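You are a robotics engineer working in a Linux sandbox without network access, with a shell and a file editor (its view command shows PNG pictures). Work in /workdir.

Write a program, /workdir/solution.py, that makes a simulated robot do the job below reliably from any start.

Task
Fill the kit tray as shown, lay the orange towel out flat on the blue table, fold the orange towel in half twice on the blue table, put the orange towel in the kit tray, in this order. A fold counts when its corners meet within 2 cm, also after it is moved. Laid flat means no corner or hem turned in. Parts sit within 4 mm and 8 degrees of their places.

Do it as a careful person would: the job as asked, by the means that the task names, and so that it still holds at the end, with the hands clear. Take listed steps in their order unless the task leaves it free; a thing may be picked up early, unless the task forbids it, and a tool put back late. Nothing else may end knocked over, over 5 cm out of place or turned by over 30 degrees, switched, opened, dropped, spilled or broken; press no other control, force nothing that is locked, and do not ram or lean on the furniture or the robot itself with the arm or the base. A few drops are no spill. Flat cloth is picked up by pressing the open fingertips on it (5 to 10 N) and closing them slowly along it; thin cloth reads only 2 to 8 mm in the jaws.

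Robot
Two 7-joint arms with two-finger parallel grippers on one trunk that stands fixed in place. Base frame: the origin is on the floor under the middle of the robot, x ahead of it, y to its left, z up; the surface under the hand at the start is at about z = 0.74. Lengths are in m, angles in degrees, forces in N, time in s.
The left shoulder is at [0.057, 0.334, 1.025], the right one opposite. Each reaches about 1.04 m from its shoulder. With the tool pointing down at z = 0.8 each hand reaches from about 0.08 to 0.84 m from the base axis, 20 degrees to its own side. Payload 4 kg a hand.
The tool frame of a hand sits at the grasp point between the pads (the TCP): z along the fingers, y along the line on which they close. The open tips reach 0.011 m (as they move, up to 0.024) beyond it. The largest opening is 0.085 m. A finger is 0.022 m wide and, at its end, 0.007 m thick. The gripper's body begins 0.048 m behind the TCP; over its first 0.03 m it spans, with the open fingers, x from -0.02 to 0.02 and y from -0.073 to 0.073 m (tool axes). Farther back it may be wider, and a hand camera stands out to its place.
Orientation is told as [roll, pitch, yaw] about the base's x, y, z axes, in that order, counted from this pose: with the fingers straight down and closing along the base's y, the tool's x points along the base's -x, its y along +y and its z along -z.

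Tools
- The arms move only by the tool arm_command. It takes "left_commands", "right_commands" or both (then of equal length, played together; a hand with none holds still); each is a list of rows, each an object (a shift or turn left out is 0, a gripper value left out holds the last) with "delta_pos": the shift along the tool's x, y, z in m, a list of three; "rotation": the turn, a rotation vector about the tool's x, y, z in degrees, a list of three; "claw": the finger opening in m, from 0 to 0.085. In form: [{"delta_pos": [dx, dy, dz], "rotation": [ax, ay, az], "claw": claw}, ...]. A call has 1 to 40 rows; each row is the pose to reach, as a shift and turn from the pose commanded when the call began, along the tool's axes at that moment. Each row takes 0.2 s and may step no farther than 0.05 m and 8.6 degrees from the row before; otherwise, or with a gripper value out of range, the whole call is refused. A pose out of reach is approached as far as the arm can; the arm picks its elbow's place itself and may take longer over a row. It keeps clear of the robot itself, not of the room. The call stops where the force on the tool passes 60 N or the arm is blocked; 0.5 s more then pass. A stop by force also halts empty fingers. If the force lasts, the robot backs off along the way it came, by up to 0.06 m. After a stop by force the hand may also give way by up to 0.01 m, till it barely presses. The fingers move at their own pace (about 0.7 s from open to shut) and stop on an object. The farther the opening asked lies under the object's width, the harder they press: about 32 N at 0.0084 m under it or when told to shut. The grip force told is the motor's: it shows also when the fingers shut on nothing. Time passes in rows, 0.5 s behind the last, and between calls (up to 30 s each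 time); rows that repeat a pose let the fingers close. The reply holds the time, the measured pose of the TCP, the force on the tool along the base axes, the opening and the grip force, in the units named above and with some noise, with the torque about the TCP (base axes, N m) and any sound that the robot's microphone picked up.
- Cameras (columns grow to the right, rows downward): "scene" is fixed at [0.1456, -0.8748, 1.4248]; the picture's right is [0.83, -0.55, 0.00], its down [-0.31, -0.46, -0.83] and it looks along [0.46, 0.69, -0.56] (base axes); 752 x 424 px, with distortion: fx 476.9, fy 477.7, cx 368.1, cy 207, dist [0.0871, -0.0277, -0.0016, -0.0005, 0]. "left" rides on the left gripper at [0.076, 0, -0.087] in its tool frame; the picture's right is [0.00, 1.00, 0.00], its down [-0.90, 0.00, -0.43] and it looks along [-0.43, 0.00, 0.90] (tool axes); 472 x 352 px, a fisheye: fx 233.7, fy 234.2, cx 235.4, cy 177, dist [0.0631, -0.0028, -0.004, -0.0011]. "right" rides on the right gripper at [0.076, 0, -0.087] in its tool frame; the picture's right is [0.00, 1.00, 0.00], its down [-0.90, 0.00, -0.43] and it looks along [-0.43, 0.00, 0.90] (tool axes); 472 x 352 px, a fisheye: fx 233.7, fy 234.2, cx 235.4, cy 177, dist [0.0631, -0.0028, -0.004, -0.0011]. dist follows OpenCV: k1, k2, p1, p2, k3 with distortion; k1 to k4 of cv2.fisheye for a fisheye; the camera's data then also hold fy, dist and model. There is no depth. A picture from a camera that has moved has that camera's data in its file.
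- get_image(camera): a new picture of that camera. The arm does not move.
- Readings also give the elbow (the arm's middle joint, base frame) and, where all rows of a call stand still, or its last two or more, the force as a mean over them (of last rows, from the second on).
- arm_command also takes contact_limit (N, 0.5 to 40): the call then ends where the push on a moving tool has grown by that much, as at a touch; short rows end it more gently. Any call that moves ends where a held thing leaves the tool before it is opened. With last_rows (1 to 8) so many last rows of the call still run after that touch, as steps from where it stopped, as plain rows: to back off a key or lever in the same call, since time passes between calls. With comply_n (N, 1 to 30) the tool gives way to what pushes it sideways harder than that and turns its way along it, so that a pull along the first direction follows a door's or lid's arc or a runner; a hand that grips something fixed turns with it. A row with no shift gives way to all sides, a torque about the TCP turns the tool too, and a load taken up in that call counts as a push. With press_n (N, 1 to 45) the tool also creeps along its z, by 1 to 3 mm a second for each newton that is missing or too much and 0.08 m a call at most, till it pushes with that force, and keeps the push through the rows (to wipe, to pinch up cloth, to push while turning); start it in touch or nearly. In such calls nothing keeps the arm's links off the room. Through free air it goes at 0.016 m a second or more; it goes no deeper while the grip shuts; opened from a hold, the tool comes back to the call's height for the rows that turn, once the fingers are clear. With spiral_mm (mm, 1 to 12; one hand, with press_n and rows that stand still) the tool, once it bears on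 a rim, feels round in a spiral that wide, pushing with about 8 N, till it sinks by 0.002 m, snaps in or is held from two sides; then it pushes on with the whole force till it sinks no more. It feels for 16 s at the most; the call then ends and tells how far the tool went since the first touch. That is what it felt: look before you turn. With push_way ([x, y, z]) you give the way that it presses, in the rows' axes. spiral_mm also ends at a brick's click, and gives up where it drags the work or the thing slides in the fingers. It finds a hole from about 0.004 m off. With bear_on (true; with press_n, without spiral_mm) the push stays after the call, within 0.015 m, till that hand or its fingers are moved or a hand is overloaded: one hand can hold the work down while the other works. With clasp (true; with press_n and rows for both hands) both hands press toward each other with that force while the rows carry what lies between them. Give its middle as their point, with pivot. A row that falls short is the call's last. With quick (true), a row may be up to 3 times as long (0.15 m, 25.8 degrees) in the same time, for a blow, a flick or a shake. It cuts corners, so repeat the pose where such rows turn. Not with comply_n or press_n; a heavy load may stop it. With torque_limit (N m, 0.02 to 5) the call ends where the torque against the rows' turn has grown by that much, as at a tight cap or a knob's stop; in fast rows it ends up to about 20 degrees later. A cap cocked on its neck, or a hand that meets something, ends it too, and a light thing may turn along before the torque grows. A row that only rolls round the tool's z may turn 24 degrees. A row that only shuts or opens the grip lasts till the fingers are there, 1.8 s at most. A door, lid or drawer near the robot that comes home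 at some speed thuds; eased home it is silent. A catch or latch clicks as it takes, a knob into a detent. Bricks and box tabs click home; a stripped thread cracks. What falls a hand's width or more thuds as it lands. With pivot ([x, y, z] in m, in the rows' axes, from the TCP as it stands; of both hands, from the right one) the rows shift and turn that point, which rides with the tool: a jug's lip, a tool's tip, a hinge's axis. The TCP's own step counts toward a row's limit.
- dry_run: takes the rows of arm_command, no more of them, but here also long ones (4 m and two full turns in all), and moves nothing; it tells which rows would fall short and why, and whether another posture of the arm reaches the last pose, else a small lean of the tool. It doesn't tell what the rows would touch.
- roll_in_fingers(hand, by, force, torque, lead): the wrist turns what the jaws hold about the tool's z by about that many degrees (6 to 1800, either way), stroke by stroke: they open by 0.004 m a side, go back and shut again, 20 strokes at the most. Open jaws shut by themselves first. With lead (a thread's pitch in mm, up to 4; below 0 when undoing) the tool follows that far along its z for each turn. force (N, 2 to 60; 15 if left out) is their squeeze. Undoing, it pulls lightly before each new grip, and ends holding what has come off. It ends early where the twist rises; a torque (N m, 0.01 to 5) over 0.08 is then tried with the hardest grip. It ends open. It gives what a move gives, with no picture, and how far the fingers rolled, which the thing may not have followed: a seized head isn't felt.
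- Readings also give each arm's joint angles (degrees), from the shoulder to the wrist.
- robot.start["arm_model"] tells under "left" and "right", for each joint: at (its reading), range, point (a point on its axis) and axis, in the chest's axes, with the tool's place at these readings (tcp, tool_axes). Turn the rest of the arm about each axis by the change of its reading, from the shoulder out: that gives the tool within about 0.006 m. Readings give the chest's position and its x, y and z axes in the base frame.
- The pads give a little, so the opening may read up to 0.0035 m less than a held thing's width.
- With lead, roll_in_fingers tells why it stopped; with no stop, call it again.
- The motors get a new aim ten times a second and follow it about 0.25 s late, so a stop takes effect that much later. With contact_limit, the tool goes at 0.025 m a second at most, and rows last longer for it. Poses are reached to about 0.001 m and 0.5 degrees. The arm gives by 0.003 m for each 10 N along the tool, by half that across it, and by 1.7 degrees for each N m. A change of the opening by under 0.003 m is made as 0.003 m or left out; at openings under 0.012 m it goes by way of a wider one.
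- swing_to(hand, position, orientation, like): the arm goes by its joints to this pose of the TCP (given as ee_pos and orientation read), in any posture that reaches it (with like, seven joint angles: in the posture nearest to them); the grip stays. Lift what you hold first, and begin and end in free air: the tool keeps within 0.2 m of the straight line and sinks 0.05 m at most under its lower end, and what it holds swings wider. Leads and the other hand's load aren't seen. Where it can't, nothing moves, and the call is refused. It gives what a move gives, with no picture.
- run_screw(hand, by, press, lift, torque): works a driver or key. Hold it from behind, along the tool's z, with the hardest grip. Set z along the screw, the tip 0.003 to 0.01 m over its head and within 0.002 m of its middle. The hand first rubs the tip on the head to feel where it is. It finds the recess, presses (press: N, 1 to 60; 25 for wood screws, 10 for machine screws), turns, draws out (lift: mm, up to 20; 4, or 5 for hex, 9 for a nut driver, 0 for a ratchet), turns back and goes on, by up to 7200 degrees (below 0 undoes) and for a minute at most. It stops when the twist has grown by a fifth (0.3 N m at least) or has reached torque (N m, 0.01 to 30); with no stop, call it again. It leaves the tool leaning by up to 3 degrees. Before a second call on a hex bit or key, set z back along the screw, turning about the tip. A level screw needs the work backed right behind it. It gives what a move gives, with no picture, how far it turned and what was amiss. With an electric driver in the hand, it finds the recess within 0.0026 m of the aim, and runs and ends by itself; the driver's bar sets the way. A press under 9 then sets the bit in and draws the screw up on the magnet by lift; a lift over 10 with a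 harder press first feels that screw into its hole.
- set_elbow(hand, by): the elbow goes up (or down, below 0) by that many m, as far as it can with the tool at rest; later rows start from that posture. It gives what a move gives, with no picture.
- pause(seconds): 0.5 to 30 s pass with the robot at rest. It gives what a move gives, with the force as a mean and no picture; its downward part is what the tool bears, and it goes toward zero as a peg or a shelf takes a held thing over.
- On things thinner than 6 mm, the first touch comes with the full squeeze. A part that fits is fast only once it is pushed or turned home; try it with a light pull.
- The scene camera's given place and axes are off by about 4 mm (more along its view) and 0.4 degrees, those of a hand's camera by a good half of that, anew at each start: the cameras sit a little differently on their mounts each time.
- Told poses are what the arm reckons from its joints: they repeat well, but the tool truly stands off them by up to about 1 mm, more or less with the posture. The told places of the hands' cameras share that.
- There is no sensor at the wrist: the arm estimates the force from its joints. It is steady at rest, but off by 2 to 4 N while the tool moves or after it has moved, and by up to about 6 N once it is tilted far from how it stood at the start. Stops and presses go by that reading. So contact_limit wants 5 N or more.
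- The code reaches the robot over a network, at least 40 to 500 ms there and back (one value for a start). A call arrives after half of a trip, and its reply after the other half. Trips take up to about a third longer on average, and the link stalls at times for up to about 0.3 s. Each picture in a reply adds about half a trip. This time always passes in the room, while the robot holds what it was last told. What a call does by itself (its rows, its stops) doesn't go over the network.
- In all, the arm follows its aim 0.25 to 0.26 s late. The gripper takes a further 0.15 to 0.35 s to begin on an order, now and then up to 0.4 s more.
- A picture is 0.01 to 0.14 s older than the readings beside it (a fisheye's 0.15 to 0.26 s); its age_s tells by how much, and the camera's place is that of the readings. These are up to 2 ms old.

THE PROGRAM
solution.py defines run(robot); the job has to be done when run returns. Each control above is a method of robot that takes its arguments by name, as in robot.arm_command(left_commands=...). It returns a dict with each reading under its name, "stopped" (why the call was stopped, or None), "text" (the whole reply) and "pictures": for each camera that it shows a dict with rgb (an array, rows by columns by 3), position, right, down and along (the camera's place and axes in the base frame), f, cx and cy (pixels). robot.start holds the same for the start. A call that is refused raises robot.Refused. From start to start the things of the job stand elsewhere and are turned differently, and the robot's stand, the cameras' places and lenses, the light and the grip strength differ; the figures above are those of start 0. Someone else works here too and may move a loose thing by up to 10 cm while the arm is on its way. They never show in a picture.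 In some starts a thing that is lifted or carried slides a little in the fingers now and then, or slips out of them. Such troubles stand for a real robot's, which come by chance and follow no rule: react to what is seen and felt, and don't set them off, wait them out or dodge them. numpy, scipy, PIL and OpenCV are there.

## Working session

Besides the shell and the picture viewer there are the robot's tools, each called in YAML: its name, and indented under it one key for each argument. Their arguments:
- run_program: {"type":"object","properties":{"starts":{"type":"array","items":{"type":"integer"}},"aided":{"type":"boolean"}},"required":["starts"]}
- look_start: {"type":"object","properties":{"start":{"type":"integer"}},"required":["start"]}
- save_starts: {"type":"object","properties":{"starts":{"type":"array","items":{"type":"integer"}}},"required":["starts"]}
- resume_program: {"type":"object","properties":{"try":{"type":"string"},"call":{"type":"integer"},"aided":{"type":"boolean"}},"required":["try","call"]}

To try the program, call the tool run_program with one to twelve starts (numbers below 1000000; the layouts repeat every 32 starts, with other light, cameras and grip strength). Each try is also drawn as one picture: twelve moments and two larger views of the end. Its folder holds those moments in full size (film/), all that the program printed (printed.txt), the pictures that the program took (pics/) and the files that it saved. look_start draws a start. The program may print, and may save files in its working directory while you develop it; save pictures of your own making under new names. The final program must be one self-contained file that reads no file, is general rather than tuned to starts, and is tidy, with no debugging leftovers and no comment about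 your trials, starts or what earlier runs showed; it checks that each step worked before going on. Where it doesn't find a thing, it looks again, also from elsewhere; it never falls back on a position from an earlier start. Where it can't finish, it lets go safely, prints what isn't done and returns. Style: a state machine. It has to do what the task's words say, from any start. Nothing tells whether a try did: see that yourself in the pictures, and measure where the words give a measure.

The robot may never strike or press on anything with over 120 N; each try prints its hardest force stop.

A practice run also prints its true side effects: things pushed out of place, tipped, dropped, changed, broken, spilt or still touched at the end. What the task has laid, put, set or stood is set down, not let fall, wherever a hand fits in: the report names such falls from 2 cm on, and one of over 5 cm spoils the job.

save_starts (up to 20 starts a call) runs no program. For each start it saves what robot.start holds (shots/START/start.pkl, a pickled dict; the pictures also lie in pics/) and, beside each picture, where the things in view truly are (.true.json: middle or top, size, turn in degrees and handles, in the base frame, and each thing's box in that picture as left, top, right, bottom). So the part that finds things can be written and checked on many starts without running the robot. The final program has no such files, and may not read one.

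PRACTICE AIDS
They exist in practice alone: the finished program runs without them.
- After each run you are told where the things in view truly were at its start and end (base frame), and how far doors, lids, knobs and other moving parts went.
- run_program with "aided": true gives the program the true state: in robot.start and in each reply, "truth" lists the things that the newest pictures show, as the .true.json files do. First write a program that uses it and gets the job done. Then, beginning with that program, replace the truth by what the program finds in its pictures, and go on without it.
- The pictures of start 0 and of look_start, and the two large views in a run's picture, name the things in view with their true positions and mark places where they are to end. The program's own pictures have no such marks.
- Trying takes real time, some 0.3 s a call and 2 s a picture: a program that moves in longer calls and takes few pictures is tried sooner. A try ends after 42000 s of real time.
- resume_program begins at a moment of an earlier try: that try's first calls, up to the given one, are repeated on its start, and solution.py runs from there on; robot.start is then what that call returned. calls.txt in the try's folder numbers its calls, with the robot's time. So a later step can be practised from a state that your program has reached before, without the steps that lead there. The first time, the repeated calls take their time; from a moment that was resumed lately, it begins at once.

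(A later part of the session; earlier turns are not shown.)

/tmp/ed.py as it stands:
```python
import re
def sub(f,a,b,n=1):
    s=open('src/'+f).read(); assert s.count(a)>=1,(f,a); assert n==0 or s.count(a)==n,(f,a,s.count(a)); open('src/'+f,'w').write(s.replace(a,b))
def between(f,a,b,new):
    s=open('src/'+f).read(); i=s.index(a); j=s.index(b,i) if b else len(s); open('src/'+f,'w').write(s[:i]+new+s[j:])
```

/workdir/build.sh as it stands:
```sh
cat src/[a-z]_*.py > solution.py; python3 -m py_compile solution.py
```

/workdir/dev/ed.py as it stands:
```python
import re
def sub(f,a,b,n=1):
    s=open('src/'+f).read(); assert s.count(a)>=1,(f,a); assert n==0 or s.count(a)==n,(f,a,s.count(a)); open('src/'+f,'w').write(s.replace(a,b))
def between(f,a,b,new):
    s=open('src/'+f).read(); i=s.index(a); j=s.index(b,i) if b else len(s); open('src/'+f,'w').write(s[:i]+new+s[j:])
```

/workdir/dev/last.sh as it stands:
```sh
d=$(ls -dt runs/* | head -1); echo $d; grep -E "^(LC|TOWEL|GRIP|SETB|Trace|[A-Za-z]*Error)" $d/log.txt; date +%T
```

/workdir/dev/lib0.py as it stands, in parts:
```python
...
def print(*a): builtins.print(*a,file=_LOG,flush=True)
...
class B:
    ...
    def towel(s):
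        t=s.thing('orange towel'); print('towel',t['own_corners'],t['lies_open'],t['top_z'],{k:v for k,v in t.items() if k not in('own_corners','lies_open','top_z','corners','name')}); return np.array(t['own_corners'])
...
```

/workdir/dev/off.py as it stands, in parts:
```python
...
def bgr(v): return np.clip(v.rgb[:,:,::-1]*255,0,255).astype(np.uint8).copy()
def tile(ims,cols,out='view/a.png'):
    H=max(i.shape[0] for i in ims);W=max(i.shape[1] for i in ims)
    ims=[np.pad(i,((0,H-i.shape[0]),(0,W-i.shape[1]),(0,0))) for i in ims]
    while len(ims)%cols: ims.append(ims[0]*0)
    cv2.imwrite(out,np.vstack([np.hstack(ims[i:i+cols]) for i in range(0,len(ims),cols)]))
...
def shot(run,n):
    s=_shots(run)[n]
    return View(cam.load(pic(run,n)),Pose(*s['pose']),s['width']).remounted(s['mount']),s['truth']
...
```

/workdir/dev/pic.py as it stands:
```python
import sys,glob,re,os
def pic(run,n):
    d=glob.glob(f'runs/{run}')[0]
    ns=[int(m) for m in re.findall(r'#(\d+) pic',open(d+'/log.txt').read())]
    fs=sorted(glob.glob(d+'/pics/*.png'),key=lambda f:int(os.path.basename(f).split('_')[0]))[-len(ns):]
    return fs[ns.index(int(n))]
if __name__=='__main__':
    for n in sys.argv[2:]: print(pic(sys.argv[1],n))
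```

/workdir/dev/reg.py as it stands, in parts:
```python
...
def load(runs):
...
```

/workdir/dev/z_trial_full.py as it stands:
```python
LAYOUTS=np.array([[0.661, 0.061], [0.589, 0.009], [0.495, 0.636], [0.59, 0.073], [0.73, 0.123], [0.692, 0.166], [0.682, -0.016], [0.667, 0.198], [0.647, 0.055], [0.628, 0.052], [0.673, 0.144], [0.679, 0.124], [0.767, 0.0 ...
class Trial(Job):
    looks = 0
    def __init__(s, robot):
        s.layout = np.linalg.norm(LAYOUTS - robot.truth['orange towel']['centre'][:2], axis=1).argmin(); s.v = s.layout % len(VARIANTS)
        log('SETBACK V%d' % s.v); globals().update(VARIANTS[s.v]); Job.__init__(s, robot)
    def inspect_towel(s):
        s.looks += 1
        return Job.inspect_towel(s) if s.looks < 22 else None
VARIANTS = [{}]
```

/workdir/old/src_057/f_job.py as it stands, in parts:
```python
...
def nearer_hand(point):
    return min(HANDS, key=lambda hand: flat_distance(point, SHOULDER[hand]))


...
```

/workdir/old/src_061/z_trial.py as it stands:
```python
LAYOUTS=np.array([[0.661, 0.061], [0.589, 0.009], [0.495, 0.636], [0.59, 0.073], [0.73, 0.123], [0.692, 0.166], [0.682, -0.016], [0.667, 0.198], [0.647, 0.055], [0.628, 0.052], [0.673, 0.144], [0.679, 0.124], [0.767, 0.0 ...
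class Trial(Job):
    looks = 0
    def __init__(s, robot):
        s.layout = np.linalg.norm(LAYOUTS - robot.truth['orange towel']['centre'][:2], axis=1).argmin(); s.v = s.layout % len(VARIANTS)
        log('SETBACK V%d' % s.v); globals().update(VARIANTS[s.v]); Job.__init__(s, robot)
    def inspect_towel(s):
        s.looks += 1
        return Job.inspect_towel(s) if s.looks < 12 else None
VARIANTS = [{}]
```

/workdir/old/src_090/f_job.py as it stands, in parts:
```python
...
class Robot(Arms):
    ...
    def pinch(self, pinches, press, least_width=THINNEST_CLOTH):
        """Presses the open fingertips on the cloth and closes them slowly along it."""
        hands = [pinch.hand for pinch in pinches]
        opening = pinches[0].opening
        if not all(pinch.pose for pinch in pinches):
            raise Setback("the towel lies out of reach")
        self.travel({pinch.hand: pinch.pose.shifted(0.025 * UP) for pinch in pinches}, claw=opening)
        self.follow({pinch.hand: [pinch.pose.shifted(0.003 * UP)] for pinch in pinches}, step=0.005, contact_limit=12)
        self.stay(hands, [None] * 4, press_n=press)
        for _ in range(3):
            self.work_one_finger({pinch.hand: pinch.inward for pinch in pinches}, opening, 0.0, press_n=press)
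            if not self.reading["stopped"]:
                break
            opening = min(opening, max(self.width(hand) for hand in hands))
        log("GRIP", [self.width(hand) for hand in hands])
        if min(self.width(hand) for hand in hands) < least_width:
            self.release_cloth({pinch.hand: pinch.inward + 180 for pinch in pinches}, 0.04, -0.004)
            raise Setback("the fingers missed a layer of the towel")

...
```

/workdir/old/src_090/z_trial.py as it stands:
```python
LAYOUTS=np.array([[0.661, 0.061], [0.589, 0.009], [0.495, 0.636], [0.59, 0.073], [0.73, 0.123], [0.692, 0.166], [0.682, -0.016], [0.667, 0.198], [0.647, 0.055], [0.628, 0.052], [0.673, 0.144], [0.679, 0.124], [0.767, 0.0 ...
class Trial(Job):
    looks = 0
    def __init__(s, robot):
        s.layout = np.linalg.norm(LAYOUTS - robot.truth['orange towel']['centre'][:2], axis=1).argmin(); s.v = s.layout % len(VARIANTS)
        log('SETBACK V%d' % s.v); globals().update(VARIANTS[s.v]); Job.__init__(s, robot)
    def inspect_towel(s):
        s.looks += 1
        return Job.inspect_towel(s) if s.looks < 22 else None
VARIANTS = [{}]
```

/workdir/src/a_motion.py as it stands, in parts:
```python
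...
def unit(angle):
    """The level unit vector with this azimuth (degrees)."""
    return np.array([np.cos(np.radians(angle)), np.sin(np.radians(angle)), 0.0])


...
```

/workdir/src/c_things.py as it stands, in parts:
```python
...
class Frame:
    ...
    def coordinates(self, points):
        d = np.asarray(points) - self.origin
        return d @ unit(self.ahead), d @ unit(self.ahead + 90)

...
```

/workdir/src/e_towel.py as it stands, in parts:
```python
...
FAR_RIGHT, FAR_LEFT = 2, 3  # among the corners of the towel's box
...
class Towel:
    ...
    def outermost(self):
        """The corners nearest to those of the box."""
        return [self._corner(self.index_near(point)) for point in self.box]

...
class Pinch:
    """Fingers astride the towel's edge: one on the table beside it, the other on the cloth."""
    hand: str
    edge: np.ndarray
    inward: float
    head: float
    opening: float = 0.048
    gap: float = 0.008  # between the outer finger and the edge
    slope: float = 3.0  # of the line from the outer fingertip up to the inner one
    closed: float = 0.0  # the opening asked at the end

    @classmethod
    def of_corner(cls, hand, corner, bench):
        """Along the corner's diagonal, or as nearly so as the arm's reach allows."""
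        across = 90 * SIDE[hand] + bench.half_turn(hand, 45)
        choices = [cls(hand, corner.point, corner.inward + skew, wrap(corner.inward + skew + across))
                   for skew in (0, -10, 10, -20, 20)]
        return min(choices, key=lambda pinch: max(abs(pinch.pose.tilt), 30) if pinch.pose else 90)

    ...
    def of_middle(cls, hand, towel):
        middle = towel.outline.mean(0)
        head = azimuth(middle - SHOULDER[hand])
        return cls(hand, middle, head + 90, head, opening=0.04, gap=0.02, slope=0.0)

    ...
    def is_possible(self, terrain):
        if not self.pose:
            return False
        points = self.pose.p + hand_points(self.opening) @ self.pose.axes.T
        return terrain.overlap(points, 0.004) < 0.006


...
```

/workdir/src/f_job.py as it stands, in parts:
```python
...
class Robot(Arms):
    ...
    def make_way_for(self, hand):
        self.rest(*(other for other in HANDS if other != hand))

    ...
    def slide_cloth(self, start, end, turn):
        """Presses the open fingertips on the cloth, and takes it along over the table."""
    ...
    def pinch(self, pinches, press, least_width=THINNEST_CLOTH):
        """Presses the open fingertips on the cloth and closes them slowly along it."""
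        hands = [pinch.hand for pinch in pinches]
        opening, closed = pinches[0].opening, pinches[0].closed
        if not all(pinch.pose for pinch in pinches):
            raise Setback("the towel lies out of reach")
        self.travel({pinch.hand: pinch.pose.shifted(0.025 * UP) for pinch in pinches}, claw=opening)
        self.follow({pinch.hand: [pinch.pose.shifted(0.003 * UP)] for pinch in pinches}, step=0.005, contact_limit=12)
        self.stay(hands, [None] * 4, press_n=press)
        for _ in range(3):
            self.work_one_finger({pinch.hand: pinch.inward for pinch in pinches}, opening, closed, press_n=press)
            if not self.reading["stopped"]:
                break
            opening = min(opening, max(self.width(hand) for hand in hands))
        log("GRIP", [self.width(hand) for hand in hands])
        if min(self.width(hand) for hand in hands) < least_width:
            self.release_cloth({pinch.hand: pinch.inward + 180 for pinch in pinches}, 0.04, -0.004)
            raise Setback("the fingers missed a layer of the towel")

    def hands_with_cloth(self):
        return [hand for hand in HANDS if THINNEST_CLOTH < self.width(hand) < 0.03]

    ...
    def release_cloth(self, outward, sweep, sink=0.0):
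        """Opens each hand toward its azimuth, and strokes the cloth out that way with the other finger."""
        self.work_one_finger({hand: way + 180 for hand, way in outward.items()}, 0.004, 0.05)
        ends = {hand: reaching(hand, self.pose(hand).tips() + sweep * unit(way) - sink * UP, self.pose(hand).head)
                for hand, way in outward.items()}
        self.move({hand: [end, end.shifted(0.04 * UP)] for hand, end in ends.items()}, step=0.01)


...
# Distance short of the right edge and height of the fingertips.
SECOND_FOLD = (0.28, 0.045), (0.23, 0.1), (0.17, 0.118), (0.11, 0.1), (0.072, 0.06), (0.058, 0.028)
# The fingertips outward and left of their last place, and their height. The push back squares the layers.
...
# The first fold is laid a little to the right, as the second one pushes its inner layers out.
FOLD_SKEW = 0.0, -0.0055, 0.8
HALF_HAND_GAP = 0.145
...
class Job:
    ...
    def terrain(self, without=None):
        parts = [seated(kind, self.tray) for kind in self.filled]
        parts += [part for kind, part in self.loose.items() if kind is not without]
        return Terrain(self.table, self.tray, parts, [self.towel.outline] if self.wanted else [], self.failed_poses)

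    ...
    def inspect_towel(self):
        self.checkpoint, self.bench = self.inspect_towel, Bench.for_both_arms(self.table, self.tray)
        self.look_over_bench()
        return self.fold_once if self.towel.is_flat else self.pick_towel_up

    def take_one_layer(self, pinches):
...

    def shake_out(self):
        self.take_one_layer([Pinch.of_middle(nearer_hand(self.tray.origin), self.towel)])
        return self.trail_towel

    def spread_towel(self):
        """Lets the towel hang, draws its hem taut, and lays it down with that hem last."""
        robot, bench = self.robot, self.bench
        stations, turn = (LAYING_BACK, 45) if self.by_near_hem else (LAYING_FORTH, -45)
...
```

```bash
cd /workdir && python3 - <<'E'
exec(open('dev/ed.py').read())
sub('f_job.py',"opening, closed = pinches[0].opening, pinches[0].closed","opening = pinches[0].opening")
sub('f_job.py',"opening, closed, press_n=press","opening, 0.0, press_n=press")
sub('e_towel.py',"    closed: float = 0.0  # the opening asked at the end\n","")
sub('f_job.py',"(0.072, 0.06), (0.058, 0.028)","(0.071, 0.06), (0.057, 0.028)")
sub('f_job.py',"0.0, -0.0055, 0.8","0.0, -0.0065, 0.8")
sub('f_job.py','''    def shake_out(self):
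        self.take_one_layer([Pinch.of_middle(nearer_hand(self.tray.origin), self.towel)])
''','''    def shake_out(self):
        """Takes the folded towel by its topmost corner, so that it opens as it hangs."""
        hand, corner = nearer_hand(self.tray.origin), self.towel.outermost[FAR_RIGHT]
        pinch = Pinch(hand, corner.point, corner.inward, corner.inward - 90, **SHAKE)
        self.robot.make_way_for(hand)
        self.take_one_layer([pinch if pinch.is_possible(self.terrain()) else Pinch.of_middle(hand, self.towel)])
''')
E
python3 dev/res.py 091_start221 315 check_second_fold "    shake_out = Job.shake_out
    def corners_meet(s, *a): return False
    def pick_towel_up(s): return None
SHAKE = dict(opening=.056, gap=.004, slope=0.)"; sed -n 1,70p src/d_plan.py
```

```text
# ---------------------------------------------------------------- planning the parts' moves

class Terrain:
    """The heights of all that stands on the table."""
    CELL, CORNER, SHAPE = 0.002, np.array([-0.2, -1.0]), (450, 1000)
    CROWDING = ((0.0, np.inf), (0.002, 4.0), (0.004, 2.2), (0.008, 1.2), (0.014, 0.5))  # gap, cost

    def __init__(self, table, tray, parts, heaps, failed_poses):
        self.table, self.failed_poses = table, failed_poses
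        x, y = np.indices(self.SHAPE) * self.CELL + self.CORNER[:, None, None]
        behind, beside = x - Table.FREE_DEPTH, y - table.coordinates(tray.origin)[1]
        card = np.clip(2.5 * behind, 0, 0.27) * (beside < 0.29)
        carton = 0.125 * (behind > 0.06) * (beside < 0.64)
        covered = cv2.fillPoly(np.zeros(self.SHAPE, np.uint8), [self._cells(heap)[:, ::-1] for heap in heaps], 1)
        depth = cv2.distanceTransform(covered, cv2.DIST_L2, 3) * self.CELL
        heap = covered * np.minimum(0.02 + 0.8 * depth, 0.08)
        heights = np.maximum(tray.surface_z(table.point(x, y)), TABLE_Z + np.max([card, carton, heap], axis=0))
        for part in parts:
            for solid in (part.place(part.kind.body), part.place(part.kind.cap)):
                tiers = np.zeros(self.SHAPE)
                for level in np.unique(solid[:, 2].round(3)):
                    convex_fill(tiers, self._cells(solid[solid[:, 2] > level - 0.001])[:, ::-1], level)
                heights = np.maximum(heights, tiers)
        self._swollen = {0: np.float32(heights)}

    def _cells(self, points):
        cells = (np.stack(self.table.coordinates(points), -1) - self.CORNER) / self.CELL
        return np.clip(np.round(cells), 0, np.subtract(self.SHAPE, 1)).astype(np.int32)

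    def height(self, points, margin):
        """The greatest height within the margin around each point."""
        reach = round(margin / self.CELL)
        if reach not in self._swollen:
            disc = cv2.getStructuringElement(cv2.MORPH_ELLIPSE, (2 * reach + 1,) * 2)
            self._swollen[reach] = cv2.dilate(self._swollen[0], disc)
        cells = self._cells(points)
        return self._swollen[reach][cells[..., 0], cells[..., 1]]

    def overlap(self, points, margin):
        """How far the points would have to rise to be clear."""
        return (self.height(points, margin) - points[:, 2]).max()

    def awkwardness(self, hand, pose, opening):
        """The cost of lowering the hand into this pose; infinite where it can't be done."""
        if not (in_reach(hand, pose) and in_reach(hand, pose.shifted(0.1 * UP))):
            return np.inf
        points = pose.p + hand_points(opening) @ pose.axes.T
        crowding = next((cost for margin, cost in self.CROWDING if self.overlap(points, margin) > -0.002), 0.0)
        failures = sum(flat_distance(pose.p, failed.p) < 0.03 and abs(pose.axes - failed.axes).max() < 0.15
                       for failed in self.failed_poses)
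        return crowding + 1.5 * failures + (pose.tilt / 35) ** 2 + (wrist_turn(hand, pose) / 110) ** 2

    def free_spots(self, radius):
        spots = self.table.point(*np.mgrid[0.07:0.34:0.025, -0.9:0.9:0.025]).reshape(-1, 3)
        return spots[self.table.carries(spots, 0.06) & (self.height(spots, radius) < TABLE_Z + 0.002)]


@dataclass(frozen=True)
class Grasp:
    """A way to hold a part: the hand's pose with the part where it now is."""
    hand: str
    pose: Pose
    part: Part
    play: float = 0.022  # how much wider than the part the fingers open
    cost: float = 0.0

    @property
    def span(self):
        across_width = abs(self.part.axes[:, 0] @ self.pose.axes[:, 1]) > 0.7
```

resume_program:
  try: "091_start221"
  call: 315
  aided: true

```text
start 221: the program ran to its end; ended at 791 s after 24 calls; force stops 0; side effects: none; picture: runs/095_start221/film.png
truly, at the start (base frame, m): gloss bottle middle [0.516, 0.237, 0.798], turned -63.0 degrees; rain repellent bottle middle [0.785, 0.267, 0.783], turned 2.0 degrees; scent vial middle [0.703, 0.245, 0.773], turned -43.0 degrees; wax pot middle [0.489, 0.338, 0.764], turned -160.0 degrees; applicator block middle [0.426, 0.124, 0.766], turned 84.0 degrees; orange towel middle [0.612, 0.015, 0.759], its own corners [[0.654, 0.09, 0.743], [0.7, -0.05, 0.747], [0.602, -0.12, 0.743], [0.517, 0.12, 0.743]], 35% lying open; blue table top [0.744, -0.16, 0.74], turned -90.0 degrees; kit tray top [0.545, -0.495, 0.744], turned -90.0 degrees
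truly, at the end (base frame, m): gloss bottle middle [0.702, -0.399, 0.806], turned -109.0 degrees; rain repellent bottle middle [0.703, -0.448, 0.791], turned -167.0 degrees; scent vial middle [0.702, -0.489, 0.781], turned 164.0 degrees; wax pot middle [0.702, -0.54, 0.772], turned -172.0 degrees; applicator block middle [0.701, -0.597, 0.774], turned -90.0 degrees; orange towel middle [0.581, 0.127, 0.746], its own corners [[0.595, 0.318, 0.743], [0.688, -0.015, 0.746], [0.731, 0.006, 0.743], [0.581, 0.312, 0.76]], 51% lying open; blue table top [0.744, -0.16, 0.74], turned -90.0 degrees; kit tray top [0.545, -0.496, 0.744], turned -90.0 degrees; folded t-shirt middle [0.615, 0.828, 0.769], turned -89.0 degrees; folded t-shirt middle [0.611, 0.818, 0.749], turned -91.0 degrees
```

```bash
cd /workdir && sh dev/last.sh
```

```text
runs/095_start221
TOWEL4 area 0.25 size 179 175 (-0 -17) (3 -14) (4 -16) MAX 17 z [21 14  9  3]
GRIP [0.0057]
TOWEL1 area 0.50 size 355 180 open 0.51 top 23 sides [345  47 341  22]
12:05:07
```

```bash
cd /workdir && cat dev/off.py; sed -n 560,640p runs/091_start222/log.txt | cut -c1-170 | grep -v "^   #.* [lr] .*w 0.08"
```

```text
import sys,glob,json,re,pickle,os
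sys.path.insert(0,'dev')
for _f in sorted(glob.glob('src/[a-y]_*.py')): exec(compile(open(_f).read(),_f,'exec'))
import cam; from data import frames
np.set_printoptions(precision=4,suppress=True,linewidth=200)
def state(f,k):
    h=f[:-4].split('_')[-1]; last=None
    for l in open(os.path.dirname(f)+'/../log.txt'):
        m=re.match(r'\s+#(\d+) [\d.]+ (\w) (\[.*?\]) (\[.*?\]) F .*? w ([-\d.]+)',l)
        if m and int(m[1])<k and m[2]==h[0]: last=m
    y,r,t=Rotation.from_euler('xyz',eval(last[4]),degrees=True).as_euler('ZXY',degrees=True)
    return Pose(np.array(eval(last[3])),wrap(y-180),t,-r),float(last[5])
def view(f,k): return View(cam.load(f),*state(f,k))
PAL=np.uint8([[0,0,0],[255,0,255],[230,190,150],[70,70,70],[255,255,255],[200,0,130],[255,0,0],[0,170,0],[0,255,255],[0,0,255],[0,140,255]])
def bgr(v): return np.clip(v.rgb[:,:,::-1]*255,0,255).astype(np.uint8).copy()
def tile(ims,cols,out='view/a.png'):
    H=max(i.shape[0] for i in ims);W=max(i.shape[1] for i in ims)
    ims=[np.pad(i,((0,H-i.shape[0]),(0,W-i.shape[1]),(0,0))) for i in ims]
    while len(ims)%cols: ims.append(ims[0]*0)
    cv2.imwrite(out,np.vstack([np.hstack(ims[i:i+cols]) for i in range(0,len(ims),cols)]))
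from pic import pic
PAL=np.uint8([[0,0,0],[255,0,255],[230,190,150],[50,50,50],[130,130,130],[255,255,255],[255,160,160],[200,0,130],[255,0,0],[0,170,0],[0,255,255],[0,0,255],[0,140,255]])
@lru_cache
def _shots(run): return pickle.load(open(glob.glob(f'runs/{run}')[0]+'/views.pkl','rb'))
def shot(run,n):
    s=_shots(run)[n]
    return View(cam.load(pic(run,n)),Pose(*s['pose']),s['width']).remounted(s['mount']),s['truth']
def tagged(pattern,tag):
    for d in sorted(glob.glob(f'runs/{pattern}')):
        n=None
        for l in open(d+'/log.txt'):
            if (m:=re.match(r'\s+#(\d+) pic [lr]',l)): n=int(m[1])
            elif re.search(tag,l): yield os.path.basename(d),n,l.strip()
def true_part(k,T):
    t=T[k.name]; return Part(k,np.array(t['centre']),np.eye(3)).moved(0,0,0,t['yaw'])
def draw_part(im,v,part,z=1,col=(0,255,0)):
    for s in (part.kind.body,part.kind.cap):
        cv2.polylines(im,[cv2.convexHull(np.int32(((v.project(part.place(s))+.5)*z-.5)*16))],True,col,1,cv2.LINE_AA,4)
STATE inspect_towel
   #355 pic right
   #358 pic right
TABLE 0.4309233836810759 0.003111360170982436 0.41368075021935624 0.03991182527262504
TOWEL1 area 0.37 size 269 189 open 0.38 top 36 sides [166  17 158  20]
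TRAY share 0.55 [2.6 0.6] 0.1
FLAT? [157 247 163 257] [294 303] [3.5 0.6 1.  1.2]
STATE pick_towel_up
HEM [(5.8, True), (6.4, True), (6.5, True)]
   #359 844.4 l [0.7121, 0.3773, 0.7872] [3.2, -0.1, 135.6] F [0.5, -1.4, 0.8] w 0.0483 0.0 q [-4, 63, 4, 49, -6, 71, 52]  
   #359 844.4 r [0.5635, 0.1384, 0.7882] [-2.5, -0.2, 134.2] F [0.1, -0.6, -0.6] w 0.0483 0.1 q [41, 64, -4, 46, 4, 67, -90]  
   #360 846.3 l [0.7142, 0.3787, 0.7714] [3.0, 0.2, 136.1] F [-1.9, -0.3, 8.0] w 0.0486 1.4 q [-4, 64, 4, 49, -6, 69, 52] {'contact_limit': 12} 
   #360 846.3 r [0.5649, 0.1391, 0.7666] [-3.3, 0.2, 134.2] F [-1.6, 0.3, 1.6] w 0.0483 0.1 q [42, 66, -4, 48, 4, 64, -90] {'contact_limit': 12} 
   #361 847.8 l [0.7142, 0.3786, 0.7717] [3.0, 0.1, 136.1] F [-1.8, -1.3, 7.5] w 0.0486 1.2 q [-4, 64, 4, 49, -6, 69, 52] {'press_n': 7} 
   #361 847.8 r [0.5661, 0.1404, 0.7647] [-3.7, 0.2, 134.2] F [-1.1, 0.3, 4.9] w 0.0486 0.9 q [42, 66, -4, 48, 4, 63, -90] {'press_n': 7} 
   #362 851.5 l [0.6984, 0.3628, 0.7765] [2.5, 0.0, 135.9] F [1.6, 0.7, 7.7] w 0.0067 5.7 q [-2, 61, 4, 56, -6, 65, 51] {'press_n': 7} 
   #362 851.5 r [0.5825, 0.1567, 0.7688] [-3.7, 0.1, 134.2] F [-1.4, -1.6, 7.0] w 0.0051 24.5 q [42, 70, -3, 38, 4, 69, -90] {'press_n': 7} 
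GRIP [0.0067, 0.0051]
   #363 856.2 l [0.7123, 0.3785, 0.7737] [3.1, 0.1, 135.9] F [-0.2, -2.6, 3.8] w 0.0506 0.1 q [-4, 64, 4, 50, -6, 69, 52]  
   #364 858.9 l [0.7119, 0.3767, 0.8125] [-0.1, 0.0, 136.0] F [0.2, -2.0, 1.1] w 0.0506 0.0 q [-2, 59, 5, 53, -5, 68, 51]  
   #365 861.6 l [0.6963, 0.361, 0.7879] [-0.1, 0.0, 136.0] F [0.9, -1.3, 2.1] w 0.0403 0.1 q [-1, 58, 4, 59, -4, 62, 49]  
   #366 863.4 l [0.698, 0.3621, 0.7729] [0.0, 0.2, 136.0] F [-1.1, 0.8, 12.5] w 0.0406 2.0 q [-2, 60, 4, 59, -4, 61, 49] {'contact_limit': 12} 
   #367 864.9 l [0.6977, 0.3621, 0.7751] [0.0, 0.2, 136.0] F [0.5, -0.7, 5.5] w 0.0403 0.3 q [-2, 60, 4, 60, -4, 61, 49] {'press_n': 5} 
   #368 868.2 l [0.684, 0.3487, 0.7777] [-0.3, 0.1, 135.8] F [1.6, 1.9, 6.3] w 0.007 25.2 q [0, 57, 4, 64, -4, 58, 48] {'press_n': 5} 
GRIP [0.007]
   #369 869.7 l [0.6828, 0.3479, 0.8545] [-0.1, 0.0, 135.7] F [0.5, -1.2, 1.8] w 0.007 24.4 q [0, 52, 4, 60, -3, 68, 48]  
   #369 869.7 r [0.5825, 0.1567, 0.8423] [-3.3, 0.1, 134.2] F [0.4, 1.0, -1.9] w 0.0051 24.4 q [42, 66, -3, 32, 3, 79, -90]  
STATE spread_towel
   #370 875.3 l [0.8366, 0.1564, 1.1264] [30.4, 17.6, -129.8] F [1.2, -0.1, -0.2] w 0.0064 22.6 q [17, 48, 19, 28, -18, 70, -53]  
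   #370 875.3 r [0.8361, -0.0674, 1.1231] [-36.7, 16.6, 129.5] F [-1.0, 0.2, -1.5] w 0.0048 24.1 q [18, 48, -2, 32, 2, 60, -64]  
   #371 879.2 l [0.837, 0.1813, 1.1268] [30.6, 17.4, -130.0] F [-0.2, -3.4, 1.8] w 0.0064 22.5 q [15, 47, 18, 30, -18, 69, -50] {'contact_limit': 5} ["stopped in row 16 (
   #371 879.2 r [0.8362, -0.0919, 1.1236] [-36.8, 16.5, 129.6] F [0.7, 2.6, 0.8] w 0.0048 23.8 q [15, 46, -3, 36, 1, 58, -62] {'contact_limit': 5} ["stopped in row 16 (le
GAP 0.133 0.0064 0.0048
   #372 888.0 l [0.5694, 0.1762, 0.8751] [0.3, -0.1, -134.5] F [1.0, -3.5, 1.3] w 0.0058 20.6 q [27, 40, 18, 84, -14, 59, -52]  
   #372 888.0 r [0.5725, -0.0894, 0.8739] [-0.7, 0.2, 135.5] F [-0.5, 2.8, 0.0] w 0.0048 22.9 q [24, 43, -2, 76, 2, 61, -71]  
   #373 889.7 l [0.4813, 0.1763, 0.7783] [0.5, 0.5, -134.4] F [2.2, -2.2, 10.4] w 0.0061 21.9 q [30, 40, 15, 107, -16, 35, -51]  
   #373 889.7 r [0.4815, -0.0903, 0.7752] [0.3, -0.1, 135.6] F [0.2, 2.8, 0.2] w 0.0048 22.8 q [28, 44, -2, 98, 2, 39, -75]  
   #374 895.1 l [0.4633, 0.193, 0.7741] [-0.2, 0.0, -134.6] F [0.0, -2.1, 4.4] w 0.0499 0.9 q [28, 39, 14, 110, -16, 33, -49]  
   #374 895.1 r [0.4654, -0.107, 0.7749] [0.5, -0.2, 135.7] F [-0.2, 1.2, -0.8] w 0.0506 0.0 q [28, 42, -2, 102, 2, 37, -75]  
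   #375 897.8 l [0.4343, 0.2211, 0.8088] [-0.2, 0.0, -134.6] F [1.2, -1.0, 1.4] w 0.0499 0.1 q [27, 32, 16, 116, -14, 34, -47]  
   #375 897.8 r [0.4364, -0.1353, 0.81] [-0.1, 0.2, 135.7] F [-1.2, 0.7, 0.2] w 0.0506 0.0 q [26, 34, -2, 109, 2, 36, -73]  
STATE inspect_towel
   #379 pic right
   #382 pic right
TABLE 0.4309233836810759 0.003111360170982436 0.41368075021935624 0.04016704496299344
TOWEL1 area 0.24 size 314 142 open 0.33 top 31 sides [172  68 164  46]
TRAY share 0.54 [2.5 0.1] 0.1
FLAT? [ 99 301  83 196] [282 235] [ 4.4  3.   5.3 12.4]
STATE pick_towel_up
HEM []
   #383 916.6 r [0.468, -0.0842, 0.7882] [-2.9, -0.3, 167.7] F [0.7, -0.4, -0.1] w 0.0483 0.0 q [23, 41, -10, 101, 7, 36, -48]  
   #384 918.3 r [0.4691, -0.0828, 0.7671] [-3.1, -0.1, 167.7] F [1.7, 0.0, 4.3] w 0.0483 0.7 q [23, 44, -9, 102, 7, 33, -48] {'contact_limit': 12} 
   #385 919.9 r [0.4693, -0.0827, 0.7661] [-3.2, -0.1, 167.7] F [0.8, 0.3, 6.8] w 0.0486 1.1 q [23, 44, -9, 102, 7, 33, -48] {'press_n': 7} 
   #386 923.6 r [0.4751, -0.0604, 0.7695] [-3.2, 0.2, 167.7] F [1.8, -1.2, 6.7] w 0.0064 6.1 q [26, 44, -9, 98, 7, 35, -50] {'press_n': 7} 
GRIP [0.0064]
   #387 927.8 r [0.4695, -0.0824, 0.7677] [-3.1, -0.1, 167.5] F [0.1, 1.6, -0.5] w 0.0506 0.3 q [24, 43, -9, 102, 7, 33, -48]  
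   #388 929.7 r [0.4697, -0.081, 0.8077] [0.1, 0.1, 167.4] F [1.9, 0.2, 0.2] w 0.0506 0.0 q [26, 40, -7, 98, 7, 43, -50]  
   #389 932.5 r [0.4738, -0.0607, 0.7871] [0.2, 0.0, 167.5] F [0.0, -0.6, -0.2] w 0.0403 0.1 q [29, 43, -6, 96, 7, 42, -51]  
   #390 934.2 r [0.474, -0.0606, 0.7666] [-0.2, 0.1, 168.0] F [1.5, 0.6, 0.5] w 0.0403 0.1 q [29, 45, -6, 96, 7, 38, -51] {'contact_limit': 12} 
   #391 935.7 r [0.4744, -0.06, 0.7623] [-0.3, 0.2, 168.0] F [0.2, 1.1, 4.8] w 0.0403 0.0 q [29, 46, -6, 97, 7, 38, -51] {'press_n': 5} 
   #392 939.0 r [0.4793, -0.0429, 0.7637] [-0.1, 0.0, 167.7] F [-1.8, -2.7, 4.1] w 0.0 23.8 q [31, 47, -6, 93, 6, 40, -52] {'press_n': 5} 
GRIP [0.0]
   #393 943.1 r [0.4737, -0.064, 0.761] [-0.4, 0.1, 167.7] F [0.4, 0.5, -1.7] w 0.0506 0.1 q [29, 46, -6, 97, 7, 37, -50]  
   #394 945.8 r [0.4652, -0.1027, 0.8056] [-0.1, 0.0, 167.7] F [-0.2, -0.3, -1.8] w 0.0506 0.1 q [25, 39, -7, 101, 6, 40, -47]  
SETBACK the fingers missed a layer of the towel
STATE recover
   #396 948.7 r [0.4652, -0.1027, 0.9104] [-0.1, -0.1, 167.7] F [1.7, 0.6, -1.0] w 0.0506 0.0 q [24, 29, -8, 95, 4, 57, -45]  
STATE inspect_towel
```

```bash
cd /workdir && rm -f view/a.png && python3 - <<'E'
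exec(open('dev/off.py').read())
ims=[]
for n in (355,379,382):
    v,T=shot('091_start222',n); ims.append(bgr(v)); print(n,T['orange towel']['own_corners'])
tile(ims,3)
E
```

```text
355 [[0.703, 0.302, 0.76], [0.723, 0.138, 0.743], [0.716, 0.124, 0.75], [0.701, 0.282, 0.755]]
379 [[0.475, 0.18, 0.766], [0.518, 0.015, 0.743], [0.58, -0.001, 0.767], [0.503, 0.144, 0.755]]
382 [[0.475, 0.18, 0.766], [0.518, 0.015, 0.743], [0.58, -0.001, 0.767], [0.503, 0.144, 0.755]]
```

View /workdir/view/a.png

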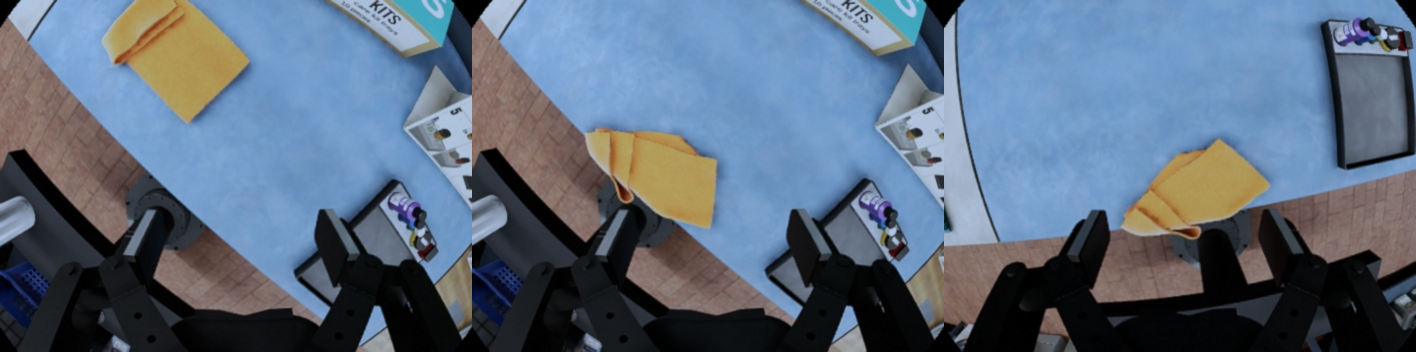

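```bash
cd /workdir && python3 - <<'E'
exec(open('dev/ed.py').read())
sub('f_job.py',"**SHAKE)","opening=0.056, gap=0.004, slope=0)")
sub('f_job.py',"Takes the folded towel by its topmost corner, so that it opens as it hangs.","Takes the folded towel by its upper corners, so that it opens as it hangs.")
sub('f_job.py','''            self.release_cloth({pinch.hand: pinch.inward + 180 for pinch in pinches}, 0.04, -0.004)
''','''            sweep = 0.04 if self.hands_with_cloth() else 0.0
            self.release_cloth({pinch.hand: pinch.inward + 180 for pinch in pinches}, sweep, -0.004)
''')
sub('f_job.py','''        return self.fold_once if self.towel.is_flat else self.pick_towel_up
''','''        if self.table.coordinates(self.towel.outline.mean(0))[0] < 0.09:
            return self.slide_towel_from_edge
        return self.fold_once if self.towel.is_flat else self.pick_towel_up

    def slide_towel_from_edge(self):
        self.tries += 1
        middle = self.towel.outline.mean(0)
        self.robot.slide_cloth(middle, middle + 0.12 * unit(self.table.ahead), 0)
        return self.inspect_towel
''')
E
grep -n "outline.mean(0)" src/*.py | cut -c1-140
python3 - <<'E'
# depth of the towel's middle at the start, all layouts
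import glob,json,numpy as np
d=[]
for f in sorted(glob.glob('/workdir/shots/*/pics/*scene.true.json')):
    T=json.load(open(f)); T=T if isinstance(T,list) else T.get('things',T)
    tw=[t for t in T if t['name']=='orange towel']; tb=[t for t in T if t['name']=='blue table']
    if tw and tb:
        t=tb[0]; a=np.radians(t['yaw']+90); u=np.array([np.cos(a),np.sin(a)])
        d.append((np.array(tw[0]['centre'][:2])-t['top'][:2])@u+min(t['size'][:2])/2)
print(np.sort(np.round(d,3))[:8],len(d))
E
cat dev/z_trial_cycles.py; cat dev/cyc.py
```

```text
src/e_towel.py:206:        middle = towel.outline.mean(0)
src/f_job.py:488:        if self.table.coordinates(self.towel.outline.mean(0))[0] < 0.09:
src/f_job.py:494:        middle = self.towel.outline.mean(0)
src/f_job.py:511:        bench, middle = self.bench, self.towel.outline.mean(0)
[0.209 0.21  0.227 0.229 0.23  0.232 0.236 0.241] 32
class Trial(Job):
    looks = cycle = 0
    def __init__(s, robot):
        s.layout = np.linalg.norm(LAYOUTS - robot.truth['orange towel']['centre'][:2], axis=1).argmin()
        s.defaults = {k: globals()[k] for v in VARIANTS for k in v}; s.vary(); Job.__init__(s, robot)
    def vary(s):
        s.v = (s.layout + s.cycle) % len(VARIANTS); log('SETBACK V%d' % s.v); globals().update({**s.defaults, **VARIANTS[s.v]})
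    def inspect_towel(s):
        s.looks += 1
        return Job.inspect_towel(s) if s.looks < (8 if s.layout == 2 else LOOKS) else None
    def finish(s):
        s.cycle += 1; s.tries = 0
        if s.cycle == CYCLES or s.layout == 2: return Job.finish(s)
        s.vary(); return s.shake_out
CYCLES, LOOKS = 4, 26
# cyc.py pattern -> per-cycle fold statistics by variant
import sys,glob,re,numpy as np
rows=[]
for d in sorted(g for a in sys.argv[1:] for g in glob.glob('runs/'+a)):
    looks=0; t={}; cyc=-1
    for l in open(d+'/log.txt'):
        if l.startswith('SETBACK V'): v=int(l[9]); looks=0; cyc+=1
        if l.startswith('TOWEL1'): looks+=1
        if (m:=re.match(r'TOWEL([245])',l)):
            t[m[1]]=[tuple(int(float(x)) for x in p.split()) for p in re.findall(r'\((.*?)\)',l)]
            if m[1]!='2': t['m'+m[1]]=int(re.search(r'MAX (\d+)',l)[1])
            if m[1]=='5': rows.append((v,d[14:],cyc,looks,dict(t)))
f=lambda ps:' '.join('%3d%4d,'%p for p in ps)
for v,s,c,looks,t in sorted(rows,key=lambda r:r[:3]):
    print('V%d %s.%d L%d'%(v,s,c,looks),f(t['2']),'|',f(t['4']),t['m4'],'|',f(t['5']),t['m5'])
```

```bash
cd /workdir; cp dev/z_trial_full.py src/z_trial.py; python3 - <<'E'
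s=open('/workdir/src/z_trial.py').read()
open('/workdir/src/z_trial.py','w').write('''
class Trial(Job):
    def inspect_towel(s): return None
''')
E
sh build.sh; head -5 runs/090_start218/printed.txt; wc -l runs/090_start218/calls.txt; grep -n "get_image" runs/090_start218/calls.txt | sed -n 40,75p | cut -c1-60 | tr '\n' ' '
```

```text
Setback in carry_part: a move ended early (stopped in row 16 (right hand): the held thing left the tool; the commanded pose is now the measured one)
Setback in carry_part: a move ended early (stopped in row 33 (right hand): the held thing left the tool; the commanded pose is now the measured one)
Setback in survey: the wax pot is not in sight
Setback in survey: the wax pot is not in sight
Setback in survey: the wax pot is not in sight
567 runs/090_start218/calls.txt
154:154 322.6 s get_image 158:158 335.6 s get_image 169:169 359.8 s get_image 170:170 359.9 s get_image 173:173 363.4 s get_image 177:177 373.9 s get_image 180:180 379.1 s get_image 184:184 392.1 s get_image 196:196 421.1 s get_image 197:197 421.2 s get_image 200:200 424.8 s get_image 206:206 437.2 s get_image 207:207 437.3 s get_image 210:210 441.0 s get_image 216:216 453.1 s get_image 217:217 453.3 s get_image 220:220 456.8 s get_image 226:226 469.2 s get_image 227:227 469.4 s get_image 230:230 472.9 s get_image 234:234 483.4 s get_image 237:237 488.7 s get_image 240:240 493.3 s get_image 246:246 503.9 s get_image 247:247 504.1 s get_image 250:250 507.6 s get_image 256:256 520.2 s get_image 257:257 520.3 s get_image 260:260 523.8 s get_image 266:266 536.0 s get_image 267:267 536.1 s get_image 270:270 539.7 s get_image 276:276 551.5 s get_image 277:277 551.7 s get_image 280:280 555.2 s get_image 286:286 567.5 s get_image 
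```

resume_program:
  try: "090_start218"
  call: 196
  aided: true

```text
start 218: the program ran to its end; ended at 744 s after 179 calls; force stops 0; side effects: none; picture: runs/096_start218/film.png
truly, at the start (base frame, m): gloss bottle middle [0.648, 0.336, 0.798], turned 19.0 degrees; rain repellent bottle middle [0.733, 0.221, 0.783], turned -126.0 degrees; scent vial middle [0.492, 0.215, 0.773], turned -178.0 degrees; wax pot middle [0.548, 0.293, 0.764], turned 170.0 degrees; applicator block middle [0.718, 0.338, 0.766], turned 46.0 degrees; orange towel middle [0.739, 0.081, 0.759], its own corners [[0.779, 0.163, 0.743], [0.833, 0.027, 0.749], [0.762, -0.043, 0.743], [0.625, 0.218, 0.743]], 35% lying open; blue table top [0.844, -0.11, 0.74], turned -90.0 degrees; kit tray top [0.645, -0.445, 0.744], turned -90.0 degrees
truly, at the end (base frame, m): gloss bottle middle [0.802, -0.348, 0.806], turned -26.0 degrees; rain repellent bottle middle [0.802, -0.395, 0.791], turned -130.0 degrees; scent vial middle [0.802, -0.438, 0.781], turned -177.0 degrees; wax pot middle [0.802, -0.489, 0.772], turned 130.0 degrees; applicator block middle [0.802, -0.545, 0.774], turned 90.0 degrees; orange towel middle [0.739, 0.081, 0.759], its own corners [[0.779, 0.163, 0.743], [0.833, 0.027, 0.749], [0.762, -0.043, 0.743], [0.625, 0.218, 0.743]], 35% lying open; blue table top [0.844, -0.11, 0.74], turned -90.0 degrees; kit tray top [0.645, -0.445, 0.744], turned -90.0 degrees; kit tray middle [0.68, -0.445, 0.756], turned -90.0 degrees; leaflet middle [1.041, -0.394, 0.873], turned -97.0 degrees; wheel nut middle [0.685, -1.04, 0.755], turned -90.0 degrees
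Setback in pick_part: the wax pot seems to have moved
```

```bash
cd /workdir && d=$(ls -dt runs/* | head -1); echo $d; grep -E "^(STATE|SETB|PART wax|Trace|[A-Za-z]*Error)" $d/log.txt | tr '\n' ';' | cut -c1-2500
```

```text
runs/096_start218
STATE get_bearings;STATE survey;STATE choose_move;STATE survey;STATE choose_move;STATE survey;STATE choose_move;STATE survey;STATE search_tray;STATE choose_move;PART wax p close [ 2.  -0.5  0. ] lean 0/0 ;STATE pick_part;PART wax p again q0.05 [-0.6  0.5  0. ] lean 0/0 ;SETBACK the wax pot seems to have moved;STATE recover;STATE survey;STATE search_tray;STATE choose_move;PART wax p close [ 2.3 -0.3  0. ] lean 0/0 ;STATE pick_part;PART wax p again q-0.17 [-0.5 -0.5  0. ] lean 0/0 ;STATE carry_part;STATE insert_part;PART wax p held [1.  0.5 0.3] lean 0/0 ;STATE choose_move;PART wax p close SEATED [ 0.9 -0.3  0. ] lean 0/0 ;STATE survey;STATE choose_move;STATE pick_part;STATE carry_part;STATE set_part_down;STATE choose_move;STATE pick_part;STATE carry_part;STATE insert_part;STATE choose_move;STATE inspect_towel;
```

```bash
cd /workdir; (head -1 dev/z_trial_full.py; sed 's/CYCLES, LOOKS = 4, 26/CYCLES, LOOKS = 2, 22/' dev/z_trial_cycles.py; echo "VARIANTS = [{}]") > src/z_trial.py; sh build.sh; python3 -c "import solution"
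```

```text
(no output)
```

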